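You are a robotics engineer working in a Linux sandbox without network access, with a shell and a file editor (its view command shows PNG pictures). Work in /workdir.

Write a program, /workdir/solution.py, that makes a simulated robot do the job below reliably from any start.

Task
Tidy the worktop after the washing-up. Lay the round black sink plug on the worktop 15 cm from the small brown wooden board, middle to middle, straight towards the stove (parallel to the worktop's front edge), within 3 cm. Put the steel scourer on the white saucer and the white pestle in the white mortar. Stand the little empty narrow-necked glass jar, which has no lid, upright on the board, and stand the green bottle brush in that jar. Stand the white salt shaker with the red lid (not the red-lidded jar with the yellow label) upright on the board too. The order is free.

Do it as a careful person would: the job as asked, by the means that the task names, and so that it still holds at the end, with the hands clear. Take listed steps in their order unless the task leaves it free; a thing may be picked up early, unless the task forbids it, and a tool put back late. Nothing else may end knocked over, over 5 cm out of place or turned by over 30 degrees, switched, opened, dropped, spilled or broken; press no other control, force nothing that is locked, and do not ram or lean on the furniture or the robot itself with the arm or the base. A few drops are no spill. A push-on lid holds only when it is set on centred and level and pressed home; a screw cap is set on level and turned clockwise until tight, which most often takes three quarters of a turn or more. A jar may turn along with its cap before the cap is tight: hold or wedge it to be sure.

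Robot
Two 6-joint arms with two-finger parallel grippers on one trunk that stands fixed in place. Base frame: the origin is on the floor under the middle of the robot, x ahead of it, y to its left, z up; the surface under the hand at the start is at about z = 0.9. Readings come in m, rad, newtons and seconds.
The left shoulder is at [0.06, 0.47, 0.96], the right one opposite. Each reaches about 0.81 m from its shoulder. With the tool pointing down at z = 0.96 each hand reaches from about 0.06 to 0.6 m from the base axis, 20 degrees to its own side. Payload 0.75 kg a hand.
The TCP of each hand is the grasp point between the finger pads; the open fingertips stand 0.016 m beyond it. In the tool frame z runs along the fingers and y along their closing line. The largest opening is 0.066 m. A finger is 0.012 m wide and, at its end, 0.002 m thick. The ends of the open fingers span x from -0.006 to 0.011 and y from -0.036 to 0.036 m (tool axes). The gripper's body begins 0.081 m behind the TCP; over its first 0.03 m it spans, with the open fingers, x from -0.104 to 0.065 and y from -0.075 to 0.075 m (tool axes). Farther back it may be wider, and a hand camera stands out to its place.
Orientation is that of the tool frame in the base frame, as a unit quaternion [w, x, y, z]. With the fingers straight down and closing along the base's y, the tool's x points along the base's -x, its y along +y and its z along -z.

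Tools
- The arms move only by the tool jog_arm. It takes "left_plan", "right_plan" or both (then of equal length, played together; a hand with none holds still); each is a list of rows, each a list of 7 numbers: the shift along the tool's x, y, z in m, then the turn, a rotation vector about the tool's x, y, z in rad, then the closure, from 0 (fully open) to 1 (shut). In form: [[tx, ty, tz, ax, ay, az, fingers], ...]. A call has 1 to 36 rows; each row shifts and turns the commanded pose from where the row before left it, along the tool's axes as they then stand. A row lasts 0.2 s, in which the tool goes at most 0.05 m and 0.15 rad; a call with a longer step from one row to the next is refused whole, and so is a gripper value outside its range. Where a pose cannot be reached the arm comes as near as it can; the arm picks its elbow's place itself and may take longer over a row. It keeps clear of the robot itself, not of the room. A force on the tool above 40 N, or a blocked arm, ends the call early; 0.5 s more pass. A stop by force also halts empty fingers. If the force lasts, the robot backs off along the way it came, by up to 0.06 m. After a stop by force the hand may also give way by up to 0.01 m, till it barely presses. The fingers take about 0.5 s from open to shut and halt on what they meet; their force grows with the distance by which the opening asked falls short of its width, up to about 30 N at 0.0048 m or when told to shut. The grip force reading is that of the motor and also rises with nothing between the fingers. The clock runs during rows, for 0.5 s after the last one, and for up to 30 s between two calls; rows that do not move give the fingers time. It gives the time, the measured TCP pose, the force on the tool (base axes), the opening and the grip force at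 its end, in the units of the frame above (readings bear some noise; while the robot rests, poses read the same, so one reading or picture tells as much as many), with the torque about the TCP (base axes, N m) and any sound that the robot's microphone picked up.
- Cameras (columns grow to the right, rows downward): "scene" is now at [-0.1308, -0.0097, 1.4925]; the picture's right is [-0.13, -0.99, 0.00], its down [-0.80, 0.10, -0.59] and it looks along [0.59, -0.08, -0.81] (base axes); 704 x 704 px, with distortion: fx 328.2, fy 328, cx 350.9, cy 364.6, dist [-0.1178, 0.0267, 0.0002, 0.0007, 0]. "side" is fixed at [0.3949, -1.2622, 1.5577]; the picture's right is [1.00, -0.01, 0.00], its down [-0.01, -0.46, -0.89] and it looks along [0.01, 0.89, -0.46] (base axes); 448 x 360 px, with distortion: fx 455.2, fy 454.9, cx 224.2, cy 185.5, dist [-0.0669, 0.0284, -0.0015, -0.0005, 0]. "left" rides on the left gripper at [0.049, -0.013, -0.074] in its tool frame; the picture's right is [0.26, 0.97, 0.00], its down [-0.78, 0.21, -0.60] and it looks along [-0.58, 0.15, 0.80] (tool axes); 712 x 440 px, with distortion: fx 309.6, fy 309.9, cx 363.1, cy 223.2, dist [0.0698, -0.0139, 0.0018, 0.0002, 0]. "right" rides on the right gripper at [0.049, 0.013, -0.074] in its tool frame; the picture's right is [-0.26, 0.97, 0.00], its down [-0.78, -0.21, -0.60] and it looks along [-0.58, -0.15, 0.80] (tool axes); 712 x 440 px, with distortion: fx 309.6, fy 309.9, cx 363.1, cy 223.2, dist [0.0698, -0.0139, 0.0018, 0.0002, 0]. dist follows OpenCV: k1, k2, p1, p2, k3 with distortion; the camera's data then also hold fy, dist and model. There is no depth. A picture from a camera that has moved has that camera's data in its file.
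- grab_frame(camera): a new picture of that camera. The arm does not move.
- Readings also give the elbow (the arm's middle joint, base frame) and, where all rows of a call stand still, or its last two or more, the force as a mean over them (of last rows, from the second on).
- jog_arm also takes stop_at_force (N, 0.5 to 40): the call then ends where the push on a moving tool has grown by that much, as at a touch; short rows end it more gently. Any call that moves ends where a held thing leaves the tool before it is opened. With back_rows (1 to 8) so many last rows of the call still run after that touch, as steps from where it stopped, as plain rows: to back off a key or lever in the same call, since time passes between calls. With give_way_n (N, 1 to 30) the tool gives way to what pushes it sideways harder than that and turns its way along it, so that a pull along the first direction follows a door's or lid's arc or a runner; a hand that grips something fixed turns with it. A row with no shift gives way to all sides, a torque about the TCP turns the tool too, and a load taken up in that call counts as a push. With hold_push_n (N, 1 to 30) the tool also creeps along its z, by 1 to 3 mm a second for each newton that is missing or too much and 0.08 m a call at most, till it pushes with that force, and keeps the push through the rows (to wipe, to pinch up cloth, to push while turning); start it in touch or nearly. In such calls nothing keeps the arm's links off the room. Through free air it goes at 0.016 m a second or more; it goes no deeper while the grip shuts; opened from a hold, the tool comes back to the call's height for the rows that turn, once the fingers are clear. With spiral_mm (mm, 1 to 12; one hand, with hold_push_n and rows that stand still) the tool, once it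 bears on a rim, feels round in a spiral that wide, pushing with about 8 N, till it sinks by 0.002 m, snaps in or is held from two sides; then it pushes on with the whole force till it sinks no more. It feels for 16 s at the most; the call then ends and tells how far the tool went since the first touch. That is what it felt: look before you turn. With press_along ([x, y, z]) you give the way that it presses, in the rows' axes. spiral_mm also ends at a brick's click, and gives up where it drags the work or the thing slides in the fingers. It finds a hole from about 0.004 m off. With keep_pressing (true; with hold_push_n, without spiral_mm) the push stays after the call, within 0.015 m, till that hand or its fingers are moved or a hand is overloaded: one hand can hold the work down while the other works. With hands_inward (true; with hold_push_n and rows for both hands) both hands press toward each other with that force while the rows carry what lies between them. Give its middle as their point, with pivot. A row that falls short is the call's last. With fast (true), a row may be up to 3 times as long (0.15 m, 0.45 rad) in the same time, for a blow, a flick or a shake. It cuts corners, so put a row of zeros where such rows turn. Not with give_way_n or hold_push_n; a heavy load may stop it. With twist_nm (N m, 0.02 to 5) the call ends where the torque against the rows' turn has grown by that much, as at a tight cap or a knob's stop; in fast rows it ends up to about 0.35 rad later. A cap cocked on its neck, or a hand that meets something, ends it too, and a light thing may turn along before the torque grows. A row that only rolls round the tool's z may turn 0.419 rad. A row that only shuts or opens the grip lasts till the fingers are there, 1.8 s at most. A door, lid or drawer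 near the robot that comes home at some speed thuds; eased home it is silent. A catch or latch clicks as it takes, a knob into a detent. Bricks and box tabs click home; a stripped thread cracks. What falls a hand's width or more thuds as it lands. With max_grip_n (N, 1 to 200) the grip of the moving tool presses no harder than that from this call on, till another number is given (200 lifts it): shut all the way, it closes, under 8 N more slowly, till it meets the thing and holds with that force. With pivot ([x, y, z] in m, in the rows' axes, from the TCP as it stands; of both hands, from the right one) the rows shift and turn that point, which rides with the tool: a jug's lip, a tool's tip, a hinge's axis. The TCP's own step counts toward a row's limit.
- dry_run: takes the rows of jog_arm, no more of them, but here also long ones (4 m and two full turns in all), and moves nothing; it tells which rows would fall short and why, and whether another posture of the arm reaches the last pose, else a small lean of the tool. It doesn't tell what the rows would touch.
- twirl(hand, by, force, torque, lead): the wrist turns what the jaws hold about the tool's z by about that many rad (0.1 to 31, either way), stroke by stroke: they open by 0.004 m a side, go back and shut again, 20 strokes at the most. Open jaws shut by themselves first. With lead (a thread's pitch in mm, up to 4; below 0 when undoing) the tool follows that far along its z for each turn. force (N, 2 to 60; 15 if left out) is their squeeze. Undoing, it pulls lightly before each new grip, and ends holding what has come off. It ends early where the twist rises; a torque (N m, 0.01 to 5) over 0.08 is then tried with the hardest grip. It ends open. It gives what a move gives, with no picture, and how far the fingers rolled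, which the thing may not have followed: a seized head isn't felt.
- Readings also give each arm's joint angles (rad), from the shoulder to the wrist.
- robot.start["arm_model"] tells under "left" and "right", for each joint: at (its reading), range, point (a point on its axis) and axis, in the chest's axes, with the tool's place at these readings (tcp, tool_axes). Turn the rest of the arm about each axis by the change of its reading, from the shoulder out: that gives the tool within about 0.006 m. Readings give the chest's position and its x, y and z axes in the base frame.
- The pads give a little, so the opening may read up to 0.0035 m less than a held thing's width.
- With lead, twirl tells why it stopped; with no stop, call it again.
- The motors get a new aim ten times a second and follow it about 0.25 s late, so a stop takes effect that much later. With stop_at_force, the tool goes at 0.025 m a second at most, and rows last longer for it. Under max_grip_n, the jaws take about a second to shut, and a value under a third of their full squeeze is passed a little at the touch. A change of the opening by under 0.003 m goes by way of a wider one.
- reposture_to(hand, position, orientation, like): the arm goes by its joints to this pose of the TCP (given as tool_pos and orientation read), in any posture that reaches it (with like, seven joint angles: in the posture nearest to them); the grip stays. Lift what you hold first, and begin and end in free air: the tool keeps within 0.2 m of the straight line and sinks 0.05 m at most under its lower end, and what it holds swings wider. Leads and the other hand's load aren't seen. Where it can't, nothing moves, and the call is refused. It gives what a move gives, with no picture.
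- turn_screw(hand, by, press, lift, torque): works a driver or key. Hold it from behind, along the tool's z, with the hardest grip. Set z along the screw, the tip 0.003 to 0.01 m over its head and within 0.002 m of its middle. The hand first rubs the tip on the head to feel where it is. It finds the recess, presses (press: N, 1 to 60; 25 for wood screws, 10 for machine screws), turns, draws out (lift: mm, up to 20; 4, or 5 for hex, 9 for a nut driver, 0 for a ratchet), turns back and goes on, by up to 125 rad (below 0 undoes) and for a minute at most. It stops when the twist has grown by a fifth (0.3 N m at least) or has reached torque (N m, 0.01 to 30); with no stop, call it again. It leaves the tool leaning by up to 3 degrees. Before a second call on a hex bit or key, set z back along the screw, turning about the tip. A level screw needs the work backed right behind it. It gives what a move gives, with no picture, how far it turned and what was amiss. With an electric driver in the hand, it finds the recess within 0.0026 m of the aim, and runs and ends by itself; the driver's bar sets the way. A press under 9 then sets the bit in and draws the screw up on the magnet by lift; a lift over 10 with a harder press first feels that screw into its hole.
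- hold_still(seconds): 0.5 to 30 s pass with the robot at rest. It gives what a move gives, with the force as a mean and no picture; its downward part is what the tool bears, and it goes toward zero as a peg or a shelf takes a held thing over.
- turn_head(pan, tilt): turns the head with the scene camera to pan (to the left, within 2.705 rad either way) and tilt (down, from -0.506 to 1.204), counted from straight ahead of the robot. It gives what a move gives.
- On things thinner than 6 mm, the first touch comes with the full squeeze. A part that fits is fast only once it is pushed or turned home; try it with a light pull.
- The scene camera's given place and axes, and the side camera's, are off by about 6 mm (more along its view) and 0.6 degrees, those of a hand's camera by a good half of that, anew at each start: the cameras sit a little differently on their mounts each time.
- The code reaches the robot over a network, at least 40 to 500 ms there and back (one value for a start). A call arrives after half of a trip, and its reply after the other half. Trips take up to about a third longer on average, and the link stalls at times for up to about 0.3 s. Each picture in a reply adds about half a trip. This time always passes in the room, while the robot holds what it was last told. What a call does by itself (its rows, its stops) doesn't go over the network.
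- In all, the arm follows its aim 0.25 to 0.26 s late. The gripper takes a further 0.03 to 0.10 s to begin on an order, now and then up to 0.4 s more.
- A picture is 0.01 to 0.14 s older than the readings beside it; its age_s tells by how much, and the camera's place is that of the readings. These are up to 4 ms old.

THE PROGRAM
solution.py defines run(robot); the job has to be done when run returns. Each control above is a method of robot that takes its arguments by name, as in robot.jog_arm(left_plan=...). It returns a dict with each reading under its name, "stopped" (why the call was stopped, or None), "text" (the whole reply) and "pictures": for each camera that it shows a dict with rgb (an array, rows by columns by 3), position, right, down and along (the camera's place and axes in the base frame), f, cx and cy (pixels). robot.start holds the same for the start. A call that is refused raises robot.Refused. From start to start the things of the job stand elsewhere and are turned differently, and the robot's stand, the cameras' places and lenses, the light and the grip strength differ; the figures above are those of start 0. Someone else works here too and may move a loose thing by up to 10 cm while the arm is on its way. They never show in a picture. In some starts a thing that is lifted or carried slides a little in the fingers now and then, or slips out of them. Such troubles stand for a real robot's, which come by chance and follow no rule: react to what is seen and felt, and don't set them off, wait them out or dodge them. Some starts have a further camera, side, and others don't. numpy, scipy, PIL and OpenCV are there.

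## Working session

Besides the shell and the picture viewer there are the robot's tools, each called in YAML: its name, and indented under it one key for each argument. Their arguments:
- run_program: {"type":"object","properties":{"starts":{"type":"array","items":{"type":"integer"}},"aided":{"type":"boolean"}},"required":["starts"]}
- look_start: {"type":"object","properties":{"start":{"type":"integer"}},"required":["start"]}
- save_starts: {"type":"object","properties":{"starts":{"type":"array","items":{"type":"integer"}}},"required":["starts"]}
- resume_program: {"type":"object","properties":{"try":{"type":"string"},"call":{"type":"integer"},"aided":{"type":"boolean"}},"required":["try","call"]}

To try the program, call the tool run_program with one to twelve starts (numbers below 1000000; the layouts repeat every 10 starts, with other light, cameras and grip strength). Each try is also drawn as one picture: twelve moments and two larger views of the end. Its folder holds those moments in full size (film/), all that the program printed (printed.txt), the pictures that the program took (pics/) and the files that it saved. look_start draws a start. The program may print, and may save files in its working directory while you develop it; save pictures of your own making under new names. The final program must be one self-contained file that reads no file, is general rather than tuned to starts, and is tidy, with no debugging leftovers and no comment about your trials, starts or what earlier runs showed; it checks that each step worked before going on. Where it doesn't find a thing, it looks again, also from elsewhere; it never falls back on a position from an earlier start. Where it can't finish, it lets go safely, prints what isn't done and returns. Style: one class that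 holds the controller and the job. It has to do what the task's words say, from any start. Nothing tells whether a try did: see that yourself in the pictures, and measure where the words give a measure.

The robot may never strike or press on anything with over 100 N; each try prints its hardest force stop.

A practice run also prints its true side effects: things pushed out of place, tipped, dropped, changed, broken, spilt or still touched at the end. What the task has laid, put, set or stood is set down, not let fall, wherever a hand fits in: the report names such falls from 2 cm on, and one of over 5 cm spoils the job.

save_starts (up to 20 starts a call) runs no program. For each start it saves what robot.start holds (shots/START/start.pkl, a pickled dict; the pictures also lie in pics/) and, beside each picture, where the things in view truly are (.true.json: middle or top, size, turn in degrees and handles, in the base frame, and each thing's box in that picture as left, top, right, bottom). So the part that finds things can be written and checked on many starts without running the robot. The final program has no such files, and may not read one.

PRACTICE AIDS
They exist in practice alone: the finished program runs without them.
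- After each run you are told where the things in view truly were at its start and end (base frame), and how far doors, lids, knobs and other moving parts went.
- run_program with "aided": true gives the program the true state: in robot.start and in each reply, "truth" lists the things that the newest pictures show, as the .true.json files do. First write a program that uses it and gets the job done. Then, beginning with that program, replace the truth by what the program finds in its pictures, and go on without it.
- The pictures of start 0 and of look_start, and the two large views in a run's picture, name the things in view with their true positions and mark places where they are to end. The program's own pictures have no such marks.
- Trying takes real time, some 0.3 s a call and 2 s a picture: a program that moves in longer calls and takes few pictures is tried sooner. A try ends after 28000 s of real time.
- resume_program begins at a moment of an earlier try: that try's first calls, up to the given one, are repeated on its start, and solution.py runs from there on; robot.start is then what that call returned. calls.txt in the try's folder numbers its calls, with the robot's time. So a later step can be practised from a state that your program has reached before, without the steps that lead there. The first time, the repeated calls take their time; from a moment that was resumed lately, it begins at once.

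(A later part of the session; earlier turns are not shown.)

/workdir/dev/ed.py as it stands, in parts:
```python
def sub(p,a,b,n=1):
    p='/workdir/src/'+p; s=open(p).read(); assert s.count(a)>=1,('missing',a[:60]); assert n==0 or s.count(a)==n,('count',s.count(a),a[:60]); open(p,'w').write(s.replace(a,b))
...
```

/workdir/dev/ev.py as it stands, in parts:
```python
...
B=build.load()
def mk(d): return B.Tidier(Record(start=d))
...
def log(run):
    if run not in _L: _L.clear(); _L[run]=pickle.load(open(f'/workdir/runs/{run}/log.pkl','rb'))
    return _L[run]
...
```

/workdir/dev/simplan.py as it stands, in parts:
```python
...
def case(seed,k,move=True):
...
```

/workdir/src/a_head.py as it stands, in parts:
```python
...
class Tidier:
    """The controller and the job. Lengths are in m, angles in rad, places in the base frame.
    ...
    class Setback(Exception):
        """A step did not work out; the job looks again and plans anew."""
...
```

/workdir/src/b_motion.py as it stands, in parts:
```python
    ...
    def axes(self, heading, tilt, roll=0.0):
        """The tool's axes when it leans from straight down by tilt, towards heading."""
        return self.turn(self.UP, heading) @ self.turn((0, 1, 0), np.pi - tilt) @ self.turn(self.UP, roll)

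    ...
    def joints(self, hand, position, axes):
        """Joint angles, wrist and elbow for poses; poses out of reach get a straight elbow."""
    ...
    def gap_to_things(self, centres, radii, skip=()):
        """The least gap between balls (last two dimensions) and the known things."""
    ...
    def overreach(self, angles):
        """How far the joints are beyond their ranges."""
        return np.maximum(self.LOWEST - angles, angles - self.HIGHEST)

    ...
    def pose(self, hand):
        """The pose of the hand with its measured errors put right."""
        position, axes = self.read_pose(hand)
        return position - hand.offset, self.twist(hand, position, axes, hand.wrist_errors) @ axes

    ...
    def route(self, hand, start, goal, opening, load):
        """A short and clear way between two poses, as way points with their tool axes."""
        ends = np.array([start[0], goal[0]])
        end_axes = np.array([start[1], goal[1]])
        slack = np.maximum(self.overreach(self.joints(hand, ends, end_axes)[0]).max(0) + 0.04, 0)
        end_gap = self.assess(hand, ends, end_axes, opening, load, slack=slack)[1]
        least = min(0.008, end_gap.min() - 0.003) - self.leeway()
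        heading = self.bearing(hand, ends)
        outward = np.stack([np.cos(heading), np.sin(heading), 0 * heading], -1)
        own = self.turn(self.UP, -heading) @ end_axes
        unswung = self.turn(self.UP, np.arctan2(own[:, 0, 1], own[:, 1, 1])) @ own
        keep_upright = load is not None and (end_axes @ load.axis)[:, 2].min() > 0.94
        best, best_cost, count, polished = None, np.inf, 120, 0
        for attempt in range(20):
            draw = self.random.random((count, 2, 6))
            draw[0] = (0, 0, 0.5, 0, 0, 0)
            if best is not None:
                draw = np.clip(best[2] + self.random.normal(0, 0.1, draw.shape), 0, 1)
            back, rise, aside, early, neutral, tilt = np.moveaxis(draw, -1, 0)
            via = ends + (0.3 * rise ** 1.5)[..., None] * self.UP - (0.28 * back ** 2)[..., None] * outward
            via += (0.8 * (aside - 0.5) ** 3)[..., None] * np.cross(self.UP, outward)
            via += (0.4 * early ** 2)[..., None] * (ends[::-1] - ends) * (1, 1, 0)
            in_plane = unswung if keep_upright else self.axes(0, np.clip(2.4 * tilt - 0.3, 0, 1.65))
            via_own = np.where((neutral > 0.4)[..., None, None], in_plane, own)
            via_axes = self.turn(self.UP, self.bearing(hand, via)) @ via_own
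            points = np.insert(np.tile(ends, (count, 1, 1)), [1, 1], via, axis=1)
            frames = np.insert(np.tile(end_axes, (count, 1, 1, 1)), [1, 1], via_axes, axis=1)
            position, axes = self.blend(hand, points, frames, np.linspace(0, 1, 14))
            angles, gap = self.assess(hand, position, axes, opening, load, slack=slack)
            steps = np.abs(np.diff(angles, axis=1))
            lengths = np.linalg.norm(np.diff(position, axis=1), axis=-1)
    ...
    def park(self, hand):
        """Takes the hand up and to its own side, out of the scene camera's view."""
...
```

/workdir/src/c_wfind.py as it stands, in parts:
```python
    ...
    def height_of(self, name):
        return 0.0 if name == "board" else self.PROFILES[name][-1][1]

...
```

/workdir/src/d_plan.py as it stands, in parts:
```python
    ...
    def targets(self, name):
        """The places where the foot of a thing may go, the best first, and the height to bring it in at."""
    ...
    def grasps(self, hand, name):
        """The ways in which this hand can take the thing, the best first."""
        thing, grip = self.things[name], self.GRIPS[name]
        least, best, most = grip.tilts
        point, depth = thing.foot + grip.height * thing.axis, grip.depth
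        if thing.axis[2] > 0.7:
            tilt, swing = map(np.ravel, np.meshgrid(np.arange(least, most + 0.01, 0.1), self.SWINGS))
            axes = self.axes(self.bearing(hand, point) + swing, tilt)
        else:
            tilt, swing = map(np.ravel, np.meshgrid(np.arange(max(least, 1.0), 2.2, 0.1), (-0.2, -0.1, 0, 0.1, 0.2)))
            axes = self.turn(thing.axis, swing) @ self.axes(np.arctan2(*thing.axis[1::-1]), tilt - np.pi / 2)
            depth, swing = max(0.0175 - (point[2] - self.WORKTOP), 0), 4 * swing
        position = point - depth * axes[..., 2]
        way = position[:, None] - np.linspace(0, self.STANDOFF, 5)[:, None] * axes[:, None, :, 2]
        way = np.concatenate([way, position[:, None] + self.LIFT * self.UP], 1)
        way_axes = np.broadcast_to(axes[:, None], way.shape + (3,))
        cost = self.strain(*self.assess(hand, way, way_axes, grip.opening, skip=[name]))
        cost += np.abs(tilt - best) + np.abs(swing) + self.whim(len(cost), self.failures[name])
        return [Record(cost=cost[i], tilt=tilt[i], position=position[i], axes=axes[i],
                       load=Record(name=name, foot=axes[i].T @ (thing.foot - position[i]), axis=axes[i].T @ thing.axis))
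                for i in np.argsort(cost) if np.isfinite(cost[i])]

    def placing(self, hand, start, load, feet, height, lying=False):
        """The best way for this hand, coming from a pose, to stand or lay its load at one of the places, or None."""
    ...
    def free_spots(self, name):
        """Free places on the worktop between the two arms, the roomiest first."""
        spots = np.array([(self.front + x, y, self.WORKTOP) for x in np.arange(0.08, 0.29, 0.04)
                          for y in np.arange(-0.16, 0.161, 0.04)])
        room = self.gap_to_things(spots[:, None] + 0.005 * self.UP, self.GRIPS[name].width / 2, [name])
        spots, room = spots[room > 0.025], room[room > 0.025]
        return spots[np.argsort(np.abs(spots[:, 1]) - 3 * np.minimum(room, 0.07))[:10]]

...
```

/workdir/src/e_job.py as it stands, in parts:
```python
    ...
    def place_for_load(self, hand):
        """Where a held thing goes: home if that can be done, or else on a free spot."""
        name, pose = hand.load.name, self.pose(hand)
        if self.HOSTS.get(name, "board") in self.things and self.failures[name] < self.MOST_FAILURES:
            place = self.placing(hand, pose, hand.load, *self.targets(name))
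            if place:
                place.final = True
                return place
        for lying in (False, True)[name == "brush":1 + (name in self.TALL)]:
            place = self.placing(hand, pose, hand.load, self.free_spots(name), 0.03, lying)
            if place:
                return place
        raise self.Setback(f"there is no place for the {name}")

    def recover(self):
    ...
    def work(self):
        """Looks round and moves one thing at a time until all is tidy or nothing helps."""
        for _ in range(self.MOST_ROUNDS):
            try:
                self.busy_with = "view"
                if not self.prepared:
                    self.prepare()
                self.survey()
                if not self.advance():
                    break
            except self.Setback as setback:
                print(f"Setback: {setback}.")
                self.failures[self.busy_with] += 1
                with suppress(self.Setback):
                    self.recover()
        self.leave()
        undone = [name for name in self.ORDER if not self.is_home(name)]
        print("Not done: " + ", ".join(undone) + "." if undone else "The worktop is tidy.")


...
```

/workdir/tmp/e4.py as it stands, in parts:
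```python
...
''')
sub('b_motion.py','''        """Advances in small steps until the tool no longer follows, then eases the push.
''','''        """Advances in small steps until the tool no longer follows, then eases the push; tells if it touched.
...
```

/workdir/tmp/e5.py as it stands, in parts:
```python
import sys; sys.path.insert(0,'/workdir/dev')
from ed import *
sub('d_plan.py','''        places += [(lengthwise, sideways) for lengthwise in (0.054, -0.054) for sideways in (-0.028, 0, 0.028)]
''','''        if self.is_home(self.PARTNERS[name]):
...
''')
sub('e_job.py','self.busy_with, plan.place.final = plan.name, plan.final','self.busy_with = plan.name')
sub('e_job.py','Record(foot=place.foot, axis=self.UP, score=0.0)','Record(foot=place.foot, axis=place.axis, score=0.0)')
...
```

```bash
cd /workdir && cat > tmp/e6.py <<'E'
import sys; sys.path.insert(0,'/workdir/dev')
from ed import *
sub('d_plan.py','np.arange(max(least, 1.0), 2.2, 0.1)','np.arange(max(least, 1.0), 2.5, 0.1)')
sub('b_motion.py','''        slack = np.maximum(self.overreach(self.joints(hand, ends, end_axes)[0]).max(0) + 0.04, 0)
''','''        end_angles = self.joints(hand, ends, end_axes)[0]
        slack = np.maximum(self.overreach(end_angles).max(0) + 0.04, 0)
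''')
sub('b_motion.py','''self.axes(0, np.clip(2.4 * tilt - 0.3, 0, 1.65))''','''self.axes(0, np.clip(2.4 * tilt - 0.3, 0, 1.65), half_roll)''')
sub('b_motion.py','''        keep_upright = load''','''        half_roll = end_angles[:, 5] / 2
        keep_upright = load''')
sub('e_job.py','''        for lying in (False, True)[name == "brush":1 + (name in self.TALL)]:
            place = self.placing(hand, pose, hand.load, self.free_spots(name), 0.03, lying)
            if place:
                return place
        raise self.Setback(f"there is no place for the {name}")
''','''        spots = self.free_spots(name)
        place = self.placing(hand, pose, hand.load, spots, 0.03, lying=name == "brush")
        if place is None and name in self.TALL:
            place = self.placing(hand, pose, hand.load, spots, 0.03, lying=True)
        if place is None:
            raise self.Setback(f"there is no place for the {name}")
        return place
''')
E
python3 tmp/e6.py; cat > dev/simlie.py <<'E'
# planning and routing with one tall thing lying somewhere
from simplan import *
for k in range(int(sys.argv[2]),int(sys.argv[3])):
    t,s,_=case(int(sys.argv[1]),k,False); rng=t.rng; n=('pestle','jar','shaker','brush')[k//10%4]
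    for m in t.ORDER[:t.ORDER.index(n)]: t.things[m]=Record(foot=t.targets(m)[0][0],axis=UP,score=1)
    H=t.height_of(n); r=t.GRIPS[n].width/2
    while 1:
        a=rng.uniform(0,6.28); ax=np.array([np.cos(a),np.sin(a),0]); f=np.array([t.front+rng.uniform(.03,.4),t.things['kettle'].foot[1]+rng.uniform(.1,.8),.9+r])
        P=f+np.linspace(0,H,8)[:,None]*ax
        if t.gap_to_things(P[None],r,[n])[0]>.01 and t.front+.02<P[:,0].min() and P[:,0].max()<t.front+.41 and P[:,1].max()<t.things['kettle'].foot[1]+.83: break
    t.things[n]=Record(foot=f,axis=ax,score=1); room=t.gap_to_things(P[None],r,[n])[0]; o=io.StringIO(); t0=time.process_time()
    t.ORDER=t.ORDER[:t.ORDER.index(n)+1]
    with contextlib.redirect_stdout(o): t.work()
    L=o.getvalue().strip().split('\n')
    print(k,n,(f+t.GRIPS[n].height*ax)[:2].round(2),'%.1f room %.0f'%(a,room*1000),''.join(t.seq),'| %.0fs'%(time.process_time()-t0),sorted(set(L)-{'The worktop is tidy.'}) or '',flush=True)
E
cd dev; (python3 simlie.py 7 0 20 > ../tmp/a.txt &  python3 simlie.py 7 20 40 > ../tmp/b.txt; wait); cat ../tmp/a.txt ../tmp/b.txt | cut -c1-170
```

```text
0 pestle [0.56 0.  ] 5.3 room 33  pesL2>0 pesL1+4~ | 5s 
1 pestle [0.45 0.08] 0.4 room 35  pesL4+1~ | 3s 
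2 pestle [ 0.61 -0.18] 0.3 room 132  pesR2>0 pesL0+0 | 5s 
3 pestle [0.5  0.25] 5.1 room 56  pesL1+1~ | 2s 
4 pestle [ 0.45 -0.4 ] 3.1 room 11  pesR2>0 pesL0+0 | 4s 
5 pestle [ 0.58 -0.09] 4.2 room 97  pesR2>0 pesL0+0 | 4s 
6 pestle [0.57 0.03] 4.8 room 63  pesL3>0 pesL1+2~ | 4s 
7 pestle [ 0.63 -0.02] 5.6 room 18  | 2s ['Not done: pestle.']
8 pestle [0.59 0.17] 5.3 room 26  pesL2+5~ | 2s 
9 pestle [0.48 0.29] 2.1 room 12  pesL5>0 pesL1+2~ | 4s 
10 jar [ 0.56 -0.32] 3.7 room 64  jarR0+1~ | 2s 
11 jar [0.59 0.12] 5.1 room 46  jarL1>0 jarR1+1~ | 6s 
12 jar [0.44 0.08] 5.1 room 38  jarL2>2 jarR2+1~ | 5s 
13 jar [0.62 0.02] 6.0 room 43  | 2s ['Not done: jar.']
14 jar [0.53 0.02] 3.5 room 100  jarR1+2 | 2s 
15 jar [ 0.51 -0.07] 4.3 room 23  jarR0+1 | 2s 
16 jar [0.46 0.1 ] 0.3 room 95  jarL2+2~ | 2s 
17 jar [0.48 0.16] 3.8 room 13  jarL2+1~ | 2s 
18 jar [0.31 0.09] 2.1 room 65  jarL1+0 | 2s 
19 jar [ 0.54 -0.03] 5.4 room 53  jarL2>0 jarL2+4~ | 6s 
20 shaker [ 0.58 -0.05] 0.2 room 29  shaR2>0 shaL0+1 | 5s 
21 shaker [0.48 0.09] 5.8 room 73  shaL1>0 shaR0+1 | 5s 
22 shaker [ 0.52 -0.1 ] 4.2 room 38  shaR0+1 | 2s 
23 shaker [ 0.52 -0.11] 3.4 room 23  shaR0+0 | 2s 
24 shaker [ 0.5  -0.37] 4.4 room 50  shaR2+1~ | 2s 
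25 shaker [0.45 0.22] 1.3 room 19  shaL0+0 | 2s 
26 shaker [0.36 0.09] 0.1 room 86  shaL1+0 | 2s 
27 shaker [0.5  0.24] 2.3 room 58  shaL0+1 | 2s 
28 shaker [0.53 0.06] 0.5 room 34  shaL3>0 shaR0+1 | 5s 
29 shaker [0.55 0.16] 3.2 room 107  shaL0+0 | 2s 
30 brush [0.63 0.04] 4.7 room 38  | 1s ['Not done: brush.']
31 brush [ 0.5  -0.21] 3.4 room 19  bruR0+1~ | 3s 
32 brush [0.47 0.18] 2.2 room 62  bruL0+1~ | 3s 
33 brush [0.49 0.41] 4.0 room 18  | 1s ['Not done: brush.']
34 brush [ 0.37 -0.47] 5.0 room 48  bruR0+1~ | 3s 
35 brush [0.58 0.28] 0.1 room 60  bruL0+1~ | 3s 
36 brush [ 0.55 -0.26] 5.4 room 11  bruR0+1~ | 3s 
37 brush [0.62 0.17] 5.6 room 48  bruL2+1~ | 3s 
38 brush [ 0.6  -0.23] 5.2 room 34  bruR1+1~ | 3s 
39 brush [ 0.61 -0.34] 4.6 room 33  | 1s ['Not done: brush.']
```

```bash
cd /workdir && cat solution.py
```

```text
import sys; sys.path.insert(0,'/workdir/dev')
from aided import run
```

run_program:
  starts: [200,201,202,203,204,205,206,207]

```text
start 200: the program ran to its end; ended at 133 s after 102 calls; force stops 0; side effects: none; picture: runs/014_start200/film.png
truly, at the start (base frame, m): sink plug middle [0.306, 0.024, 0.912], turned -10.0 degrees; worktop beside the sink top [0.39, -0.07, 0.9], turned -90.0 degrees; steel scourer middle [0.462, -0.029, 0.915], turned 158.0 degrees; saucer middle [0.361, 0.176, 0.91], turned -157.0 degrees; pestle middle [0.594, -0.138, 0.962], turned -110.0 degrees; mortar middle [0.567, 0.239, 0.933], turned 128.0 degrees; bottle brush jar middle [0.645, -0.201, 0.946], turned -115.0 degrees; small wooden board middle [0.398, -0.204, 0.906], turned -90.0 degrees; bottle brush middle [0.339, -0.44, 0.907], turned 0.0 degrees; soap bottle top [0.645, -0.201, 0.905], turned -115.0 degrees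; salt shaker middle [0.595, -0.079, 0.956], turned -88.0 degrees; salt shaker lid middle [0.595, -0.079, 1.004], turned -88.0 degrees; kettle lid middle [0.475, -0.539, 1.143], turned to -0.0 degrees (shut 0.0, open 82.0); electric kettle middle [0.457, -0.562, 1.036], turned -128.0 degrees; garlic jar lid middle [0.713, -0.087, 1.014], turned -92.0 degrees
truly, at the end (base frame, m): sink plug middle [0.306, 0.024, 0.912], turned -10.0 degrees; worktop beside the sink top [0.39, -0.07, 0.9], turned -90.0 degrees; steel scourer middle [0.462, -0.029, 0.915], turned 158.0 degrees; saucer middle [0.361, 0.176, 0.91], turned -157.0 degrees; pestle middle [0.594, -0.138, 0.962], turned -110.0 degrees; mortar middle [0.567, 0.239, 0.933], turned 128.0 degrees; bottle brush jar middle [0.645, -0.201, 0.946], turned -115.0 degrees; small wooden board middle [0.398, -0.204, 0.906], turned -90.0 degrees; bottle brush middle [0.339, -0.44, 0.907], turned 0.0 degrees; soap bottle top [0.645, -0.201, 0.905], turned -115.0 degrees; salt shaker middle [0.595, -0.079, 0.956], turned -88.0 degrees; kettle lid middle [0.475, -0.539, 1.143], turned to -0.0 degrees (shut 0.0, open 82.0); electric kettle middle [0.457, -0.562, 1.036], turned -128.0 degrees; kettle switch middle [0.408, -0.624, 0.938], turned to -0.0 degrees (shut 0.0, open 14.0); kettle base middle [0.478, -0.535, 0.911], turned -128.0 degrees; big saucepan lid middle [0.398, -0.724, 0.926], turned 91.0 degrees
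truly, parts that move: kettle lid turns from 0 (shut) to 82 (open) degrees: -0 at the start, -0 to -0 on the way, -0 at the end; kettle switch turns from 0 (shut) to 14 (open) degrees: -0 at the start, -0 to -0 on the way, -0 at the end
Setback: the left arm did not arrive.
Setback: the left arm did not arrive.
Setback: the left arm did not arrive.
Setback: the left arm did not arrive.
Setback: the left arm did not arrive.
Setback: the left arm did not arrive.
Setback: the left arm did not arrive.
Setback: the left arm did not arrive.
Setback: the left arm did not arrive.
Setback: the left arm did not arrive.
Setback: the left arm did not arrive.
Setback: the left arm did not arrive.
Setback: the left arm did not arrive.
Setback: the left arm did not arrive.
Setback: the left arm did not arrive.
Setback: the left arm did not arrive.
Setback: the left arm did not arrive.
Setback: the left arm did not arrive.
Setback: the left arm did not arrive.
Setback: the left arm did not arrive.
Setback: the left arm did not arrive.
Setback: the left arm did not arrive.
Setback: the left arm did not arrive.
Setback: the left arm did not arrive.
Setback: the left arm did not arrive.
Setback: the left arm did not arrive.
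Setback: the left arm did not arrive.
Setback: the left arm did not arrive.
Setback: the left arm did not arrive.
Setback: the left arm did not arrive.
Setback: the left arm did not arrive.
Setback: the left arm did not arrive.
Setback: the left arm did not arrive.
Setback: the left arm did not arrive.
Setback: the left arm did not arrive.
Setback: the left arm did not arrive.
Setback: the left arm did not arrive.
Setback: the left arm did not arrive.
Setback: the left arm did not arrive.
Setback: the left arm did not arrive.
Setback: the left arm did not arrive.
Setback: the left arm did not arrive.
Setback: the left arm did not arrive.
Setback: the left arm did not arrive.
Setback: the left arm did not arrive.
Setback: the left arm did not arrive.
Setback: the left arm did not arrive.
Setback: the left arm did not arrive.
Setback: the left arm did not arrive.
Setback: the left arm did not arrive.
Not done: scourer, plug, pestle, shaker, jar, brush.

start 201: the program ran to its end; ended at 410 s after 315 calls; force stops 0; side effects: none; picture: runs/014_start201/film.png
truly, at the start (base frame, m): sink plug middle [0.308, 0.097, 0.912], turned -31.0 degrees; worktop beside the sink top [0.39, 0.03, 0.9], turned -90.0 degrees; steel scourer middle [0.425, 0.099, 0.915], turned 157.0 degrees; saucer middle [0.346, 0.289, 0.91], turned -43.0 degrees; pestle middle [0.532, 0.221, 0.962], turned 48.0 degrees; mortar middle [0.554, 0.373, 0.933], turned -146.0 degrees; bottle brush jar middle [0.636, 0.105, 0.946], turned 83.0 degrees; small wooden board middle [0.399, -0.079, 0.906], turned -90.0 degrees; bottle brush middle [0.339, -0.34, 0.907], turned 0.0 degrees; soap bottle top [0.636, 0.105, 0.905], turned 83.0 degrees; salt shaker middle [0.541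, 0.1, 0.956], turned -80.0 degrees; kettle lid middle [0.475, -0.439, 1.143], turned to -0.0 degrees (shut 0.0, open 82.0); electric kettle middle [0.457, -0.462, 1.036], turned -128.0 degrees; kettle switch middle [0.408, -0.524, 0.938], turned to -0.0 degrees (shut 0.0, open 14.0); big saucepan lid middle [0.398, -0.624, 0.926], turned 91.0 degrees; kettle base middle [0.478, -0.435, 0.911], turned -128.0 degrees
truly, at the end (base frame, m): sink plug middle [0.404, -0.226, 0.912], turned -62.0 degrees; worktop beside the sink top [0.39, 0.03, 0.9], turned -90.0 degrees; steel scourer middle [0.34, 0.293, 0.92], turned 170.0 degrees; saucer middle [0.345, 0.291, 0.91], turned -42.0 degrees; pestle middle [0.557, 0.373, 0.974], turned 65.0 degrees; mortar middle [0.554, 0.373, 0.933], turned -146.0 degrees; bottle brush jar middle [0.354, -0.081, 0.958], turned 52.0 degrees; small wooden board middle [0.399, -0.079, 0.906], turned -90.0 degrees; bottle brush middle [0.349, -0.085, 1.012], turned 130.0 degrees; soap bottle top [0.354, -0.081, 0.917], turned 52.0 degrees; salt shaker middle [0.443, -0.081, 0.968], turned -99.0 degrees; kettle lid middle [0.475, -0.439, 1.143], turned to -0.0 degrees (shut 0.0, open 82.0); electric kettle middle [0.457, -0.462, 1.036], turned -128.0 degrees; kettle switch middle [0.408, -0.524, 0.938], turned to -0.0 degrees (shut 0.0, open 14.0); big saucepan lid middle [0.398, -0.624, 0.926], turned 91.0 degrees; kettle base middle [0.478, -0.435, 0.911], turned -128.0 degrees
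truly, parts that move: kettle lid turns from 0 (shut) to 82 (open) degrees: -0 at the start, -0 to -0 on the way, -0 at the end; kettle switch turns from 0 (shut) to 14 (open) degrees: -0 at the start, -0 to -0 on the way, -0 at the end
The worktop is tidy.

start 202: the program ran to its end; ended at 110 s after 102 calls; force stops 0; side effects: none; picture: runs/014_start202/film.png
truly, at the start (base frame, m): sink plug middle [0.269, 0.161, 0.912], turned 92.0 degrees; worktop beside the sink top [0.39, 0.03, 0.9], turned -90.0 degrees; steel scourer middle [0.442, 0.136, 0.915], turned 43.0 degrees; saucer middle [0.358, 0.355, 0.91], turned 169.0 degrees; pestle middle [0.521, 0.162, 0.962], turned 147.0 degrees; mortar middle [0.563, 0.303, 0.933], turned -83.0 degrees; bottle brush jar middle [0.515, 0.027, 0.946], turned 152.0 degrees; small wooden board middle [0.337, -0.038, 0.906], turned -90.0 degrees; bottle brush middle [0.339, -0.34, 0.907], turned 0.0 degrees; soap bottle top [0.515, 0.027, 0.905], turned 152.0 degrees; salt shaker middle [0.63, 0.014, 0.956], turned -105.0 degrees; salt shaker lid middle [0.63, 0.014, 1.004], turned -105.0 degrees; kettle lid middle [0.475, -0.439, 1.143], turned to -0.0 degrees (shut 0.0, open 82.0); electric kettle middle [0.457, -0.462, 1.036], turned -128.0 degrees; mixed herbs jar lid middle [0.739, 0.172, 1.024], turned -116.0 degrees
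truly, at the end (base frame, m): sink plug middle [0.269, 0.161, 0.912], turned 92.0 degrees; worktop beside the sink top [0.39, 0.03, 0.9], turned -90.0 degrees; steel scourer middle [0.442, 0.136, 0.915], turned 43.0 degrees; saucer middle [0.358, 0.355, 0.91], turned 169.0 degrees; pestle middle [0.521, 0.162, 0.962], turned 147.0 degrees; mortar middle [0.563, 0.303, 0.933], turned -83.0 degrees; bottle brush jar middle [0.515, 0.027, 0.946], turned 152.0 degrees; small wooden board middle [0.337, -0.038, 0.906], turned -90.0 degrees; bottle brush middle [0.339, -0.34, 0.907], turned 0.0 degrees; soap bottle top [0.515, 0.027, 0.905], turned 152.0 degrees; salt shaker middle [0.63, 0.014, 0.956], turned -105.0 degrees; kettle lid middle [0.475, -0.439, 1.143], turned to -0.0 degrees (shut 0.0, open 82.0); electric kettle middle [0.457, -0.462, 1.036], turned -128.0 degrees
truly, parts that move: kettle lid turns from 0 (shut) to 82 (open) degrees: -0 at the start, -0 to -0 on the way, -0 at the end
Setback: the right arm did not arrive.
Setback: the right arm did not arrive.
Setback: the right arm did not arrive.
Setback: the right arm did not arrive.
Setback: the right arm did not arrive.
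Setback: the right arm did not arrive.
Setback: the right arm did not arrive.
Setback: the right arm did not arrive.
Setback: the right arm did not arrive.
Setback: the right arm did not arrive.
Setback: the right arm did not arrive.
Setback: the right arm did not arrive.
Setback: the right arm did not arrive.
Setback: the right arm did not arrive.
Setback: the right arm did not arrive.
Setback: the right arm did not arrive.
Setback: the right arm did not arrive.
Setback: the right arm did not arrive.
Setback: the right arm did not arrive.
Setback: the right arm did not arrive.
Setback: the right arm did not arrive.
Setback: the right arm did not arrive.
Setback: the right arm did not arrive.
Setback: the right arm did not arrive.
Setback: the right arm did not arrive.
Setback: the right arm did not arrive.
Setback: the right arm did not arrive.
Setback: the right arm did not arrive.
Setback: the right arm did not arrive.
Setback: the right arm did not arrive.
Setback: the right arm did not arrive.
Setback: the right arm did not arrive.
Setback: the right arm did not arrive.
Setback: the right arm did not arrive.
Setback: the right arm did not arrive.
Setback: the right arm did not arrive.
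Setback: the right arm did not arrive.
Setback: the right arm did not arrive.
Setback: the right arm did not arrive.
Setback: the right arm did not arrive.
Setback: the right arm did not arrive.
Setback: the right arm did not arrive.
Setback: the right arm did not arrive.
Setback: the right arm did not arrive.
Setback: the right arm did not arrive.
Setback: the right arm did not arrive.
Setback: the right arm did not arrive.
Setback: the right arm did not arrive.
Setback: the right arm did not arrive.
Setback: the right arm did not arrive.
Not done: scourer, plug, pestle, shaker, jar, brush.

start 203: the program ran to its end; ended at 490 s after 331 calls; force stops 0; side effects: none; picture: runs/014_start203/film.png
truly, at the start (base frame, m): sink plug middle [0.353, 0.221, 0.912], turned -104.0 degrees; worktop beside the sink top [0.44, 0.18, 0.9], turned -90.0 degrees; steel scourer middle [0.465, 0.223, 0.915], turned -158.0 degrees; saucer middle [0.42, 0.472, 0.91], turned -177.0 degrees; pestle middle [0.551, 0.215, 0.962], turned -13.0 degrees; mortar middle [0.639, 0.422, 0.933], turned -46.0 degrees; bottle brush jar middle [0.659, 0.175, 0.946], turned 6.0 degrees; small wooden board middle [0.442, 0.103, 0.906], turned -90.0 degrees; bottle brush middle [0.389, -0.19, 0.907], turned 0.0 degrees; soap bottle top [0.659, 0.175, 0.905], turned 6.0 degrees; salt shaker middle [0.743, 0.234, 0.956], turned 93.0 degrees; big saucepan lid middle [0.448, -0.474, 0.926], turned 91.0 degrees; kettle lid middle [0.525, -0.289, 1.143], turned to -0.0 degrees (shut 0.0, open 82.0); kettle switch middle [0.458, -0.374, 0.938], turned to -0.0 degrees (shut 0.0, open 14.0); electric kettle middle [0.507, -0.312, 1.036], turned -128.0 degrees; browning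 dial middle [0.61, -0.428, 0.952], turned to 0.0 degrees (shut 0.0, open 270.0)
truly, at the end (base frame, m): sink plug middle [0.446, -0.049, 0.912], turned -118.0 degrees; worktop beside the sink top [0.44, 0.18, 0.9], turned -90.0 degrees; steel scourer middle [0.424, 0.474, 0.92], turned -110.0 degrees; saucer middle [0.416, 0.476, 0.91], turned -175.0 degrees; pestle middle [0.64, 0.426, 0.974], turned 11.0 degrees; mortar middle [0.639, 0.422, 0.933], turned -46.0 degrees; bottle brush jar middle [0.401, 0.083, 0.958], turned -16.0 degrees; small wooden board middle [0.442, 0.103, 0.906], turned -90.0 degrees; bottle brush middle [0.396, 0.079, 1.011], turned 137.0 degrees; soap bottle top [0.401, 0.083, 0.917], turned -16.0 degrees; salt shaker middle [0.489, 0.116, 0.968], turned 39.0 degrees; kettle lid middle [0.525, -0.289, 1.143], turned to -0.0 degrees (shut 0.0, open 82.0); big saucepan lid middle [0.448, -0.474, 0.926], turned 91.0 degrees; kettle switch middle [0.458, -0.374, 0.938], turned to -0.0 degrees (shut 0.0, open 14.0); electric kettle middle [0.507, -0.312, 1.036], turned -128.0 degrees; browning dial middle [0.61, -0.428, 0.952], turned to 0.0 degrees (shut 0.0, open 270.0)
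truly, parts that move: kettle lid turns from 0 (shut) to 82 (open) degrees: -0 at the start, -0 to -0 on the way, -0 at the end; kettle switch turns from 0 (shut) to 14 (open) degrees: -0 at the start, -0 to -0 on the way, -0 at the end; browning dial turns from 0 (shut) to 270 (open) degrees: 0 at the start, 0 to 0 on the way, 0 at the end
The worktop is tidy.

start 204: the program ran to its end; ended at 106 s after 102 calls; force stops 0; side effects: none; picture: runs/014_start204/film.png
truly, at the start (base frame, m): sink plug middle [0.38, -0.033, 0.912], turned 0.0 degrees; worktop beside the sink top [0.44, -0.12, 0.9], turned -90.0 degrees; steel scourer middle [0.478, 0.049, 0.915], turned -89.0 degrees; saucer middle [0.378, 0.175, 0.91], turned -86.0 degrees; pestle middle [0.467, -0.076, 0.962], turned -168.0 degrees; mortar middle [0.665, 0.226, 0.933], turned -38.0 degrees; bottle brush jar middle [0.598, -0.124, 0.946], turned -78.0 degrees; small wooden board middle [0.413, -0.184, 0.906], turned -90.0 degrees; bottle brush middle [0.389, -0.49, 0.907], turned 0.0 degrees; soap bottle top [0.598, -0.124, 0.905], turned -78.0 degrees; salt shaker middle [0.681, -0.103, 0.956], turned -120.0 degrees; salt shaker lid middle [0.681, -0.103, 1.004], turned -120.0 degrees
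truly, at the end (base frame, m): sink plug middle [0.38, -0.033, 0.912], turned 0.0 degrees; worktop beside the sink top [0.44, -0.12, 0.9], turned -90.0 degrees; steel scourer middle [0.478, 0.049, 0.915], turned -89.0 degrees; saucer middle [0.378, 0.175, 0.91], turned -86.0 degrees; pestle middle [0.467, -0.076, 0.962], turned -168.0 degrees; mortar middle [0.665, 0.226, 0.933], turned -38.0 degrees; bottle brush jar middle [0.598, -0.124, 0.946], turned -78.0 degrees; small wooden board middle [0.413, -0.184, 0.906], turned -90.0 degrees; bottle brush middle [0.389, -0.49, 0.907], turned 0.0 degrees; soap bottle top [0.598, -0.124, 0.905], turned -78.0 degrees; salt shaker middle [0.681, -0.103, 0.956], turned -120.0 degrees; kettle lid middle [0.525, -0.589, 1.143], turned to -0.0 degrees (shut 0.0, open 82.0); electric kettle middle [0.507, -0.612, 1.036], turned -128.0 degrees; kettle switch middle [0.458, -0.674, 0.938], turned to -0.0 degrees (shut 0.0, open 14.0); kettle base middle [0.528, -0.585, 0.911], turned -128.0 degrees; big saucepan lid middle [0.448, -0.774, 0.926], turned 91.0 degrees
truly, parts that move: kettle lid turns from 0 (shut) to 82 (open) degrees: -0 at the start, -0 to -0 on the way, -0 at the end; kettle switch turns from 0 (shut) to 14 (open) degrees: -0 at the start, -0 to -0 on the way, -0 at the end
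Setback: the left arm did not arrive.
Setback: the left arm did not arrive.
Setback: the left arm did not arrive.
Setback: the left arm did not arrive.
Setback: the left arm did not arrive.
Setback: the left arm did not arrive.
Setback: the left arm did not arrive.
Setback: the left arm did not arrive.
Setback: the left arm did not arrive.
Setback: the left arm did not arrive.
Setback: the left arm did not arrive.
Setback: the left arm did not arrive.
Setback: the left arm did not arrive.
Setback: the left arm did not arrive.
Setback: the left arm did not arrive.
Setback: the left arm did not arrive.
Setback: the left arm did not arrive.
Setback: the left arm did not arrive.
Setback: the left arm did not arrive.
Setback: the left arm did not arrive.
Setback: the left arm did not arrive.
Setback: the left arm did not arrive.
Setback: the left arm did not arrive.
Setback: the left arm did not arrive.
Setback: the left arm did not arrive.
Setback: the left arm did not arrive.
Setback: the left arm did not arrive.
Setback: the left arm did not arrive.
Setback: the left arm did not arrive.
Setback: the left arm did not arrive.
Setback: the left arm did not arrive.
Setback: the left arm did not arrive.
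Setback: the left arm did not arrive.
Setback: the left arm did not arrive.
Setback: the left arm did not arrive.
Setback: the left arm did not arrive.
Setback: the left arm did not arrive.
Setback: the left arm did not arrive.
Setback: the left arm did not arrive.
Setback: the left arm did not arrive.
Setback: the left arm did not arrive.
Setback: the left arm did not arrive.
Setback: the left arm did not arrive.
Setback: the left arm did not arrive.
Setback: the left arm did not arrive.
Setback: the left arm did not arrive.
Setback: the left arm did not arrive.
Setback: the left arm did not arrive.
Setback: the left arm did not arrive.
Setback: the left arm did not arrive.
Not done: scourer, plug, pestle, shaker, jar, brush.

start 205: the program ran to its end; ended at 420 s after 319 calls; force stops 0; side effects: none; picture: runs/014_start205/film.png
truly, at the start (base frame, m): sink plug middle [0.358, 0.172, 0.912], turned -125.0 degrees; worktop beside the sink top [0.44, 0.13, 0.9], turned -90.0 degrees; steel scourer middle [0.472, 0.19, 0.915], turned -79.0 degrees; saucer middle [0.392, 0.378, 0.91], turned -148.0 degrees; pestle middle [0.569, 0.135, 0.962], turned 132.0 degrees; mortar middle [0.669, 0.415, 0.933], turned 172.0 degrees; bottle brush jar middle [0.596, 0.251, 0.946], turned -91.0 degrees; small wooden board middle [0.422, 0.051, 0.906], turned -90.0 degrees; bottle brush middle [0.389, -0.24, 0.907], turned 0.0 degrees; soap bottle top [0.596, 0.251, 0.905], turned -91.0 degrees; salt shaker middle [0.691, 0.139, 0.956], turned -23.0 degrees; kettle lid middle [0.525, -0.339, 1.143], turned to -0.0 degrees (shut 0.0, open 82.0); big saucepan lid middle [0.448, -0.524, 0.926], turned 91.0 degrees; kettle switch middle [0.458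, -0.424, 0.938], turned to -0.0 degrees (shut 0.0, open 14.0); electric kettle middle [0.507, -0.362, 1.036], turned -128.0 degrees; kettle base middle [0.528, -0.335, 0.911], turned -128.0 degrees
truly, at the end (base frame, m): sink plug middle [0.43, -0.106, 0.912], turned -137.0 degrees; worktop beside the sink top [0.44, 0.13, 0.9], turned -90.0 degrees; steel scourer middle [0.379, 0.378, 0.92], turned -58.0 degrees; saucer middle [0.387, 0.382, 0.91], turned -147.0 degrees; pestle middle [0.654, 0.415, 0.954], turned 151.0 degrees; mortar middle [0.669, 0.415, 0.933], turned 172.0 degrees; bottle brush jar middle [0.38, 0.035, 0.958], turned -138.0 degrees; small wooden board middle [0.422, 0.051, 0.906], turned -90.0 degrees; bottle brush middle [0.38, 0.034, 1.012], turned 135.0 degrees; soap bottle top [0.38, 0.035, 0.917], turned -138.0 degrees; salt shaker middle [0.466, 0.064, 0.968], turned -74.0 degrees; kettle lid middle [0.525, -0.339, 1.143], turned to -0.0 degrees (shut 0.0, open 82.0); big saucepan lid middle [0.448, -0.524, 0.926], turned 91.0 degrees; kettle switch middle [0.458, -0.424, 0.938], turned to -0.0 degrees (shut 0.0, open 14.0); electric kettle middle [0.507, -0.362, 1.036], turned -128.0 degrees; kettle base middle [0.528, -0.335, 0.911], turned -128.0 degrees
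truly, parts that move: kettle lid turns from 0 (shut) to 82 (open) degrees: -0 at the start, -0 to -0 on the way, -0 at the end; kettle switch turns from 0 (shut) to 14 (open) degrees: -0 at the start, -0 to -0 on the way, -0 at the end
Setback: the shaker is not where it was.
The worktop is tidy.

start 206: the program ran to its end; ended at 374 s after 290 calls; force stops 0; side effects: none; picture: runs/014_start206/film.png
truly, at the start (base frame, m): sink plug middle [0.371, 0.159, 0.912], turned 116.0 degrees; worktop beside the sink top [0.39, 0.03, 0.9], turned -90.0 degrees; steel scourer middle [0.4, 0.072, 0.915], turned 157.0 degrees; saucer middle [0.386, 0.341, 0.91], turned 174.0 degrees; pestle middle [0.505, 0.073, 0.962], turned -68.0 degrees; mortar middle [0.602, 0.281, 0.933], turned -33.0 degrees; bottle brush jar middle [0.568, -0.116, 0.946], turned 41.0 degrees; small wooden board middle [0.408, -0.079, 0.906], turned -90.0 degrees; bottle brush middle [0.339, -0.34, 0.907], turned 0.0 degrees; soap bottle top [0.568, -0.116, 0.905], turned 41.0 degrees; salt shaker middle [0.645, 0.093, 0.956], turned 9.0 degrees; kettle lid middle [0.475, -0.439, 1.143], turned to -0.0 degrees (shut 0.0, open 82.0); salt shaker lid middle [0.645, 0.093, 1.004], turned 9.0 degrees; electric kettle middle [0.457, -0.462, 1.036], turned -128.0 degrees
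truly, at the end (base frame, m): sink plug middle [0.41, -0.223, 0.912], turned 83.0 degrees; worktop beside the sink top [0.39, 0.03, 0.9], turned -90.0 degrees; steel scourer middle [0.372, 0.348, 0.92], turned -177.0 degrees; saucer middle [0.382, 0.35, 0.91], turned 174.0 degrees; pestle middle [0.6, 0.273, 0.974], turned -46.0 degrees; mortar middle [0.602, 0.281, 0.933], turned -33.0 degrees; bottle brush jar middle [0.364, -0.074, 0.958], turned 45.0 degrees; small wooden board middle [0.408, -0.079, 0.906], turned -90.0 degrees; bottle brush middle [0.361, -0.07, 1.012], turned 134.0 degrees; soap bottle top [0.364, -0.074, 0.917], turned 45.0 degrees; salt shaker middle [0.449, -0.065, 0.968], turned -12.0 degrees; kettle lid middle [0.475, -0.439, 1.143], turned to -0.0 degrees (shut 0.0, open 82.0); electric kettle middle [0.457, -0.462, 1.036], turned -128.0 degrees; kettle switch middle [0.408, -0.524, 0.938], turned to -0.0 degrees (shut 0.0, open 14.0); big saucepan lid middle [0.398, -0.624, 0.926], turned 91.0 degrees; kettle base middle [0.478, -0.435, 0.911], turned -128.0 degrees
truly, parts that move: kettle lid turns from 0 (shut) to 82 (open) degrees: -0 at the start, -0 to -0 on the way, -0 at the end; kettle switch turns from 0 (shut) to 14 (open) degrees: -0 at the start, -0 to -0 on the way, -0 at the end; toaster cancel button slides from 0 (shut) to 4 (open) mm: -0 at the start, -0 to -0 on the way, -0 at the end
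The worktop is tidy.

start 207: the program ran to its end; ended at 117 s after 102 calls; force stops 0; side effects: none; picture: runs/014_start207/film.png
truly, at the start (base frame, m): sink plug middle [0.37, 0.2, 0.912], turned -90.0 degrees; worktop beside the sink top [0.44, 0.13, 0.9], turned -90.0 degrees; steel scourer middle [0.482, 0.201, 0.915], turned 94.0 degrees; saucer middle [0.368, 0.423, 0.91], turned -164.0 degrees; pestle middle [0.577, 0.13, 0.962], turned -65.0 degrees; mortar middle [0.615, 0.322, 0.933], turned 56.0 degrees; bottle brush jar middle [0.541, -0.019, 0.946], turned -87.0 degrees; small wooden board middle [0.404, 0.04, 0.906], turned -90.0 degrees; bottle brush middle [0.389, -0.24, 0.907], turned 0.0 degrees; soap bottle top [0.541, -0.019, 0.905], turned -87.0 degrees; salt shaker middle [0.696, 0.149, 0.956], turned 89.0 degrees; kettle lid middle [0.525, -0.339, 1.143], turned to -0.0 degrees (shut 0.0, open 82.0); electric kettle middle [0.507, -0.362, 1.036], turned -128.0 degrees; kettle base middle [0.528, -0.335, 0.911], turned -128.0 degrees; kettle switch middle [0.458, -0.424, 0.938], turned to -0.0 degrees (shut 0.0, open 14.0)
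truly, at the end (base frame, m): sink plug middle [0.37, 0.2, 0.912], turned -90.0 degrees; worktop beside the sink top [0.44, 0.13, 0.9], turned -90.0 degrees; steel scourer middle [0.482, 0.201, 0.915], turned 94.0 degrees; saucer middle [0.368, 0.423, 0.91], turned -164.0 degrees; pestle middle [0.577, 0.13, 0.962], turned -65.0 degrees; mortar middle [0.615, 0.322, 0.933], turned 56.0 degrees; bottle brush jar middle [0.541, -0.019, 0.946], turned -87.0 degrees; small wooden board middle [0.404, 0.04, 0.906], turned -90.0 degrees; bottle brush middle [0.389, -0.24, 0.907], turned 0.0 degrees; soap bottle top [0.541, -0.019, 0.905], turned -87.0 degrees; salt shaker middle [0.696, 0.149, 0.956], turned 89.0 degrees; kettle lid middle [0.525, -0.339, 1.143], turned to -0.0 degrees (shut 0.0, open 82.0); electric kettle middle [0.507, -0.362, 1.036], turned -128.0 degrees
truly, parts that move: kettle lid turns from 0 (shut) to 82 (open) degrees: -0 at the start, -0 to -0 on the way, -0 at the end; kettle switch turns from 0 (shut) to 14 (open) degrees: -0 at the start, -0 to -0 on the way, -0 at the end
Setback: the right arm did not arrive.
Setback: the right arm did not arrive.
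Setback: the right arm did not arrive.
Setback: the right arm did not arrive.
Setback: the right arm did not arrive.
Setback: the right arm did not arrive.
Setback: the right arm did not arrive.
Setback: the right arm did not arrive.
Setback: the right arm did not arrive.
Setback: the right arm did not arrive.
Setback: the right arm did not arrive.
Setback: the right arm did not arrive.
Setback: the right arm did not arrive.
Setback: the right arm did not arrive.
Setback: the right arm did not arrive.
Setback: the right arm did not arrive.
Setback: the right arm did not arrive.
Setback: the right arm did not arrive.
Setback: the right arm did not arrive.
Setback: the right arm did not arrive.
Setback: the right arm did not arrive.
Setback: the right arm did not arrive.
Setback: the right arm did not arrive.
Setback: the right arm did not arrive.
Setback: the right arm did not arrive.
Setback: the right arm did not arrive.
Setback: the right arm did not arrive.
Setback: the right arm did not arrive.
Setback: the right arm did not arrive.
Setback: the right arm did not arrive.
Setback: the right arm did not arrive.
Setback: the right arm did not arrive.
Setback: the right arm did not arrive.
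Setback: the right arm did not arrive.
Setback: the right arm did not arrive.
Setback: the right arm did not arrive.
Setback: the right arm did not arrive.
Setback: the right arm did not arrive.
Setback: the right arm did not arrive.
Setback: the right arm did not arrive.
Setback: the right arm did not arrive.
Setback: the right arm did not arrive.
Setback: the right arm did not arrive.
Setback: the right arm did not arrive.
Setback: the right arm did not arrive.
Setback: the right arm did not arrive.
Setback: the right arm did not arrive.
Setback: the right arm did not arrive.
Setback: the right arm did not arrive.
Setback: the right arm did not arrive.
Not done: scourer, plug, pestle, shaker, jar, brush.
```

```bash
cd /workdir; head -8 runs/014_start200/calls.txt | cut -c1-420; ls runs/014_start200 runs/014_start200/pics | head -20; cd dev; python3 - <<'E'
from ev import *
for r in ('014_start200','014_start202','014_start201','014_start203','014_start205','014_start206'):
    L=log(r); print(r,len(L))
    for e in L[:2]:
        R=e[1] if e[0]=='start' else e[2]
        print('  ',e[0],[(np.array(R[s+'_tool_pos'])*1000).round().tolist() for s in('left','right')])
    P=[[(np.array(e[2][s+'_tool_pos'])-B.Tidier.SHOULDERS[s]-(.22,0,.25))*1000 for s in('left','right')] for e in L if e[0].startswith('survey') and e[1]['camera']=='scene']
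    if P: print('   park z err',np.array(P)[:,:,2].round().T.tolist())
E
```

```text
1 1.4 s turn_head
2 2.5 s jog_arm
3 3.9 s turn_head
4 5.1 s jog_arm
5 6.6 s turn_head
6 7.7 s jog_arm
7 9.2 s turn_head
8 10.3 s jog_arm
runs/014_start200:
calls.txt
dev.txt
film
film.png
log.pkl
pics
printed.txt
solution.py

runs/014_start200/pics:
000_left.json
000_left.png
000_right.json
000_right.png
000_scene.json
000_scene.png
000_side.json
000_side.png
014_start200 1
   start [[279.0, 82.0, 1152.0], [310.0, -173.0, 1154.0]]
014_start202 1
   start [[306.0, 178.0, 1153.0], [278.0, -82.0, 1153.0]]
014_start201 68
   start [[284.0, 213.0, 1155.0], [301.0, -470.0, 1158.0]]
   prepare start [[281.0, 472.0, 1215.0], [281.0, -470.0, 1212.0]]
   park z err [[4.0, 7.0, 8.0, -8.0, -1.0, 1.0, 0.0], [7.0, 9.0, 6.0, 8.0, 8.0, 8.0, 5.0]]
014_start203 70
   start [[295.0, 296.0, 1155.0], [300.0, -470.0, 1158.0]]
   prepare start [[283.0, 472.0, 1214.0], [281.0, -470.0, 1214.0]]
   park z err [[10.0, 3.0, -2.0, -4.0, 2.0, -3.0, 2.0], [4.0, 9.0, 9.0, 9.0, 9.0, 9.0, 6.0]]
014_start205 72
   start [[280.0, 218.0, 1154.0], [301.0, -470.0, 1158.0]]
   prepare start [[282.0, 471.0, 1214.0], [281.0, -469.0, 1214.0]]
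   park z err [[10.0, 8.0, 2.0, 3.0, 9.0, 5.0, 9.0, 10.0], [7.0, 9.0, 10.0, 10.0, 10.0, 10.0, 10.0, 6.0]]
014_start206 66
   start [[266.0, 116.0, 1153.0], [263.0, -122.0, 1154.0]]
   prepare start [[281.0, 473.0, 1216.0], [281.0, -474.0, 1216.0]]
   park z err [[8.0, 6.0, 9.0, 4.0, 10.0, 13.0, 13.0], [7.0, 8.0, 4.0, 6.0, 6.0, 7.0, 5.0]]
```

```bash
cd /workdir/dev; python3 - <<'E'
from ev import *
for r,side in (('014_start200','left'),('014_start202','right')):
    L=log(r); t=mk(L[0][1]); h=t.hands[side]; p,R=t.pose(h); print(r,L[0][1][side+'_joint angles'],t.joints(h,p,R)[0].round(2))
    def call(c,**k): print(c,{a:(len(b),np.round(b[0],3),np.round(b[-1],3)) if a.endswith('plan') else b for a,b in k.items()}); return {'stopped':None}
    t.call=call
    try: t.park(h)
    except t.Setback as e: print(e)
E
head -5 ../runs/014_start200/dev.txt; sed -n 1,12p ../runs/014_start202/calls.txt | tr '\n' ';'; sed -n 1,12p ../runs/014_start206/calls.txt | tr '\n' ';'
```

```text
014_start200 [1.058, 0.471, 0.0, 0.569, 0.0, 2.115, 1.056] [-1.06  0.47  0.57 -0.    2.11 -1.05]
jog_arm {'left_plan': (20, array([ 0.   ,  0.   , -0.019,  0.001, -0.001,  0.045,  0.   ]), array([-0.   ,  0.007, -0.001, -0.006, -0.004, -0.02 ,  0.   ]))}
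the left arm did not arrive
014_start202 [1.058, 0.469, 0.0, 0.569, 0.0, 2.115, 1.056] [1.06 0.47 0.57 0.   2.11 1.06]
jog_arm {'right_plan': (20, array([ 0.   , -0.   , -0.019, -0.001, -0.001, -0.045,  0.   ]), array([-0.   , -0.007, -0.001,  0.006, -0.004,  0.02 ,  0.   ]))}
the right arm did not arrive
2 t=2 SETBACK the left arm did not arrive
2 t=2 RECOVER
4 t=5 SETBACK the left arm did not arrive
4 t=5 RECOVER
6 t=8 SETBACK the left arm did not arrive
1 1.1 s turn_head;2 4.0 s jog_arm;3 4.8 s jog_arm;4 6.0 s turn_head;5 6.9 s jog_arm;6 8.2 s turn_head;7 9.2 s jog_arm;8 10.4 s turn_head;9 11.2 s jog_arm;10 12.4 s turn_head;11 13.3 s jog_arm;12 14.6 s turn_head;1 1.1 s turn_head;2 5.4 s jog_arm;3 8.7 s jog_arm;4 8.8 s grab_frame;5 12.9 s grab_frame;6 17.1 s jog_arm;7 17.2 s grab_frame;8 21.5 s jog_arm;9 21.6 s grab_frame;10 24.9 s jog_arm;11 25.0 s grab_frame;12 28.5 s jog_arm;
```

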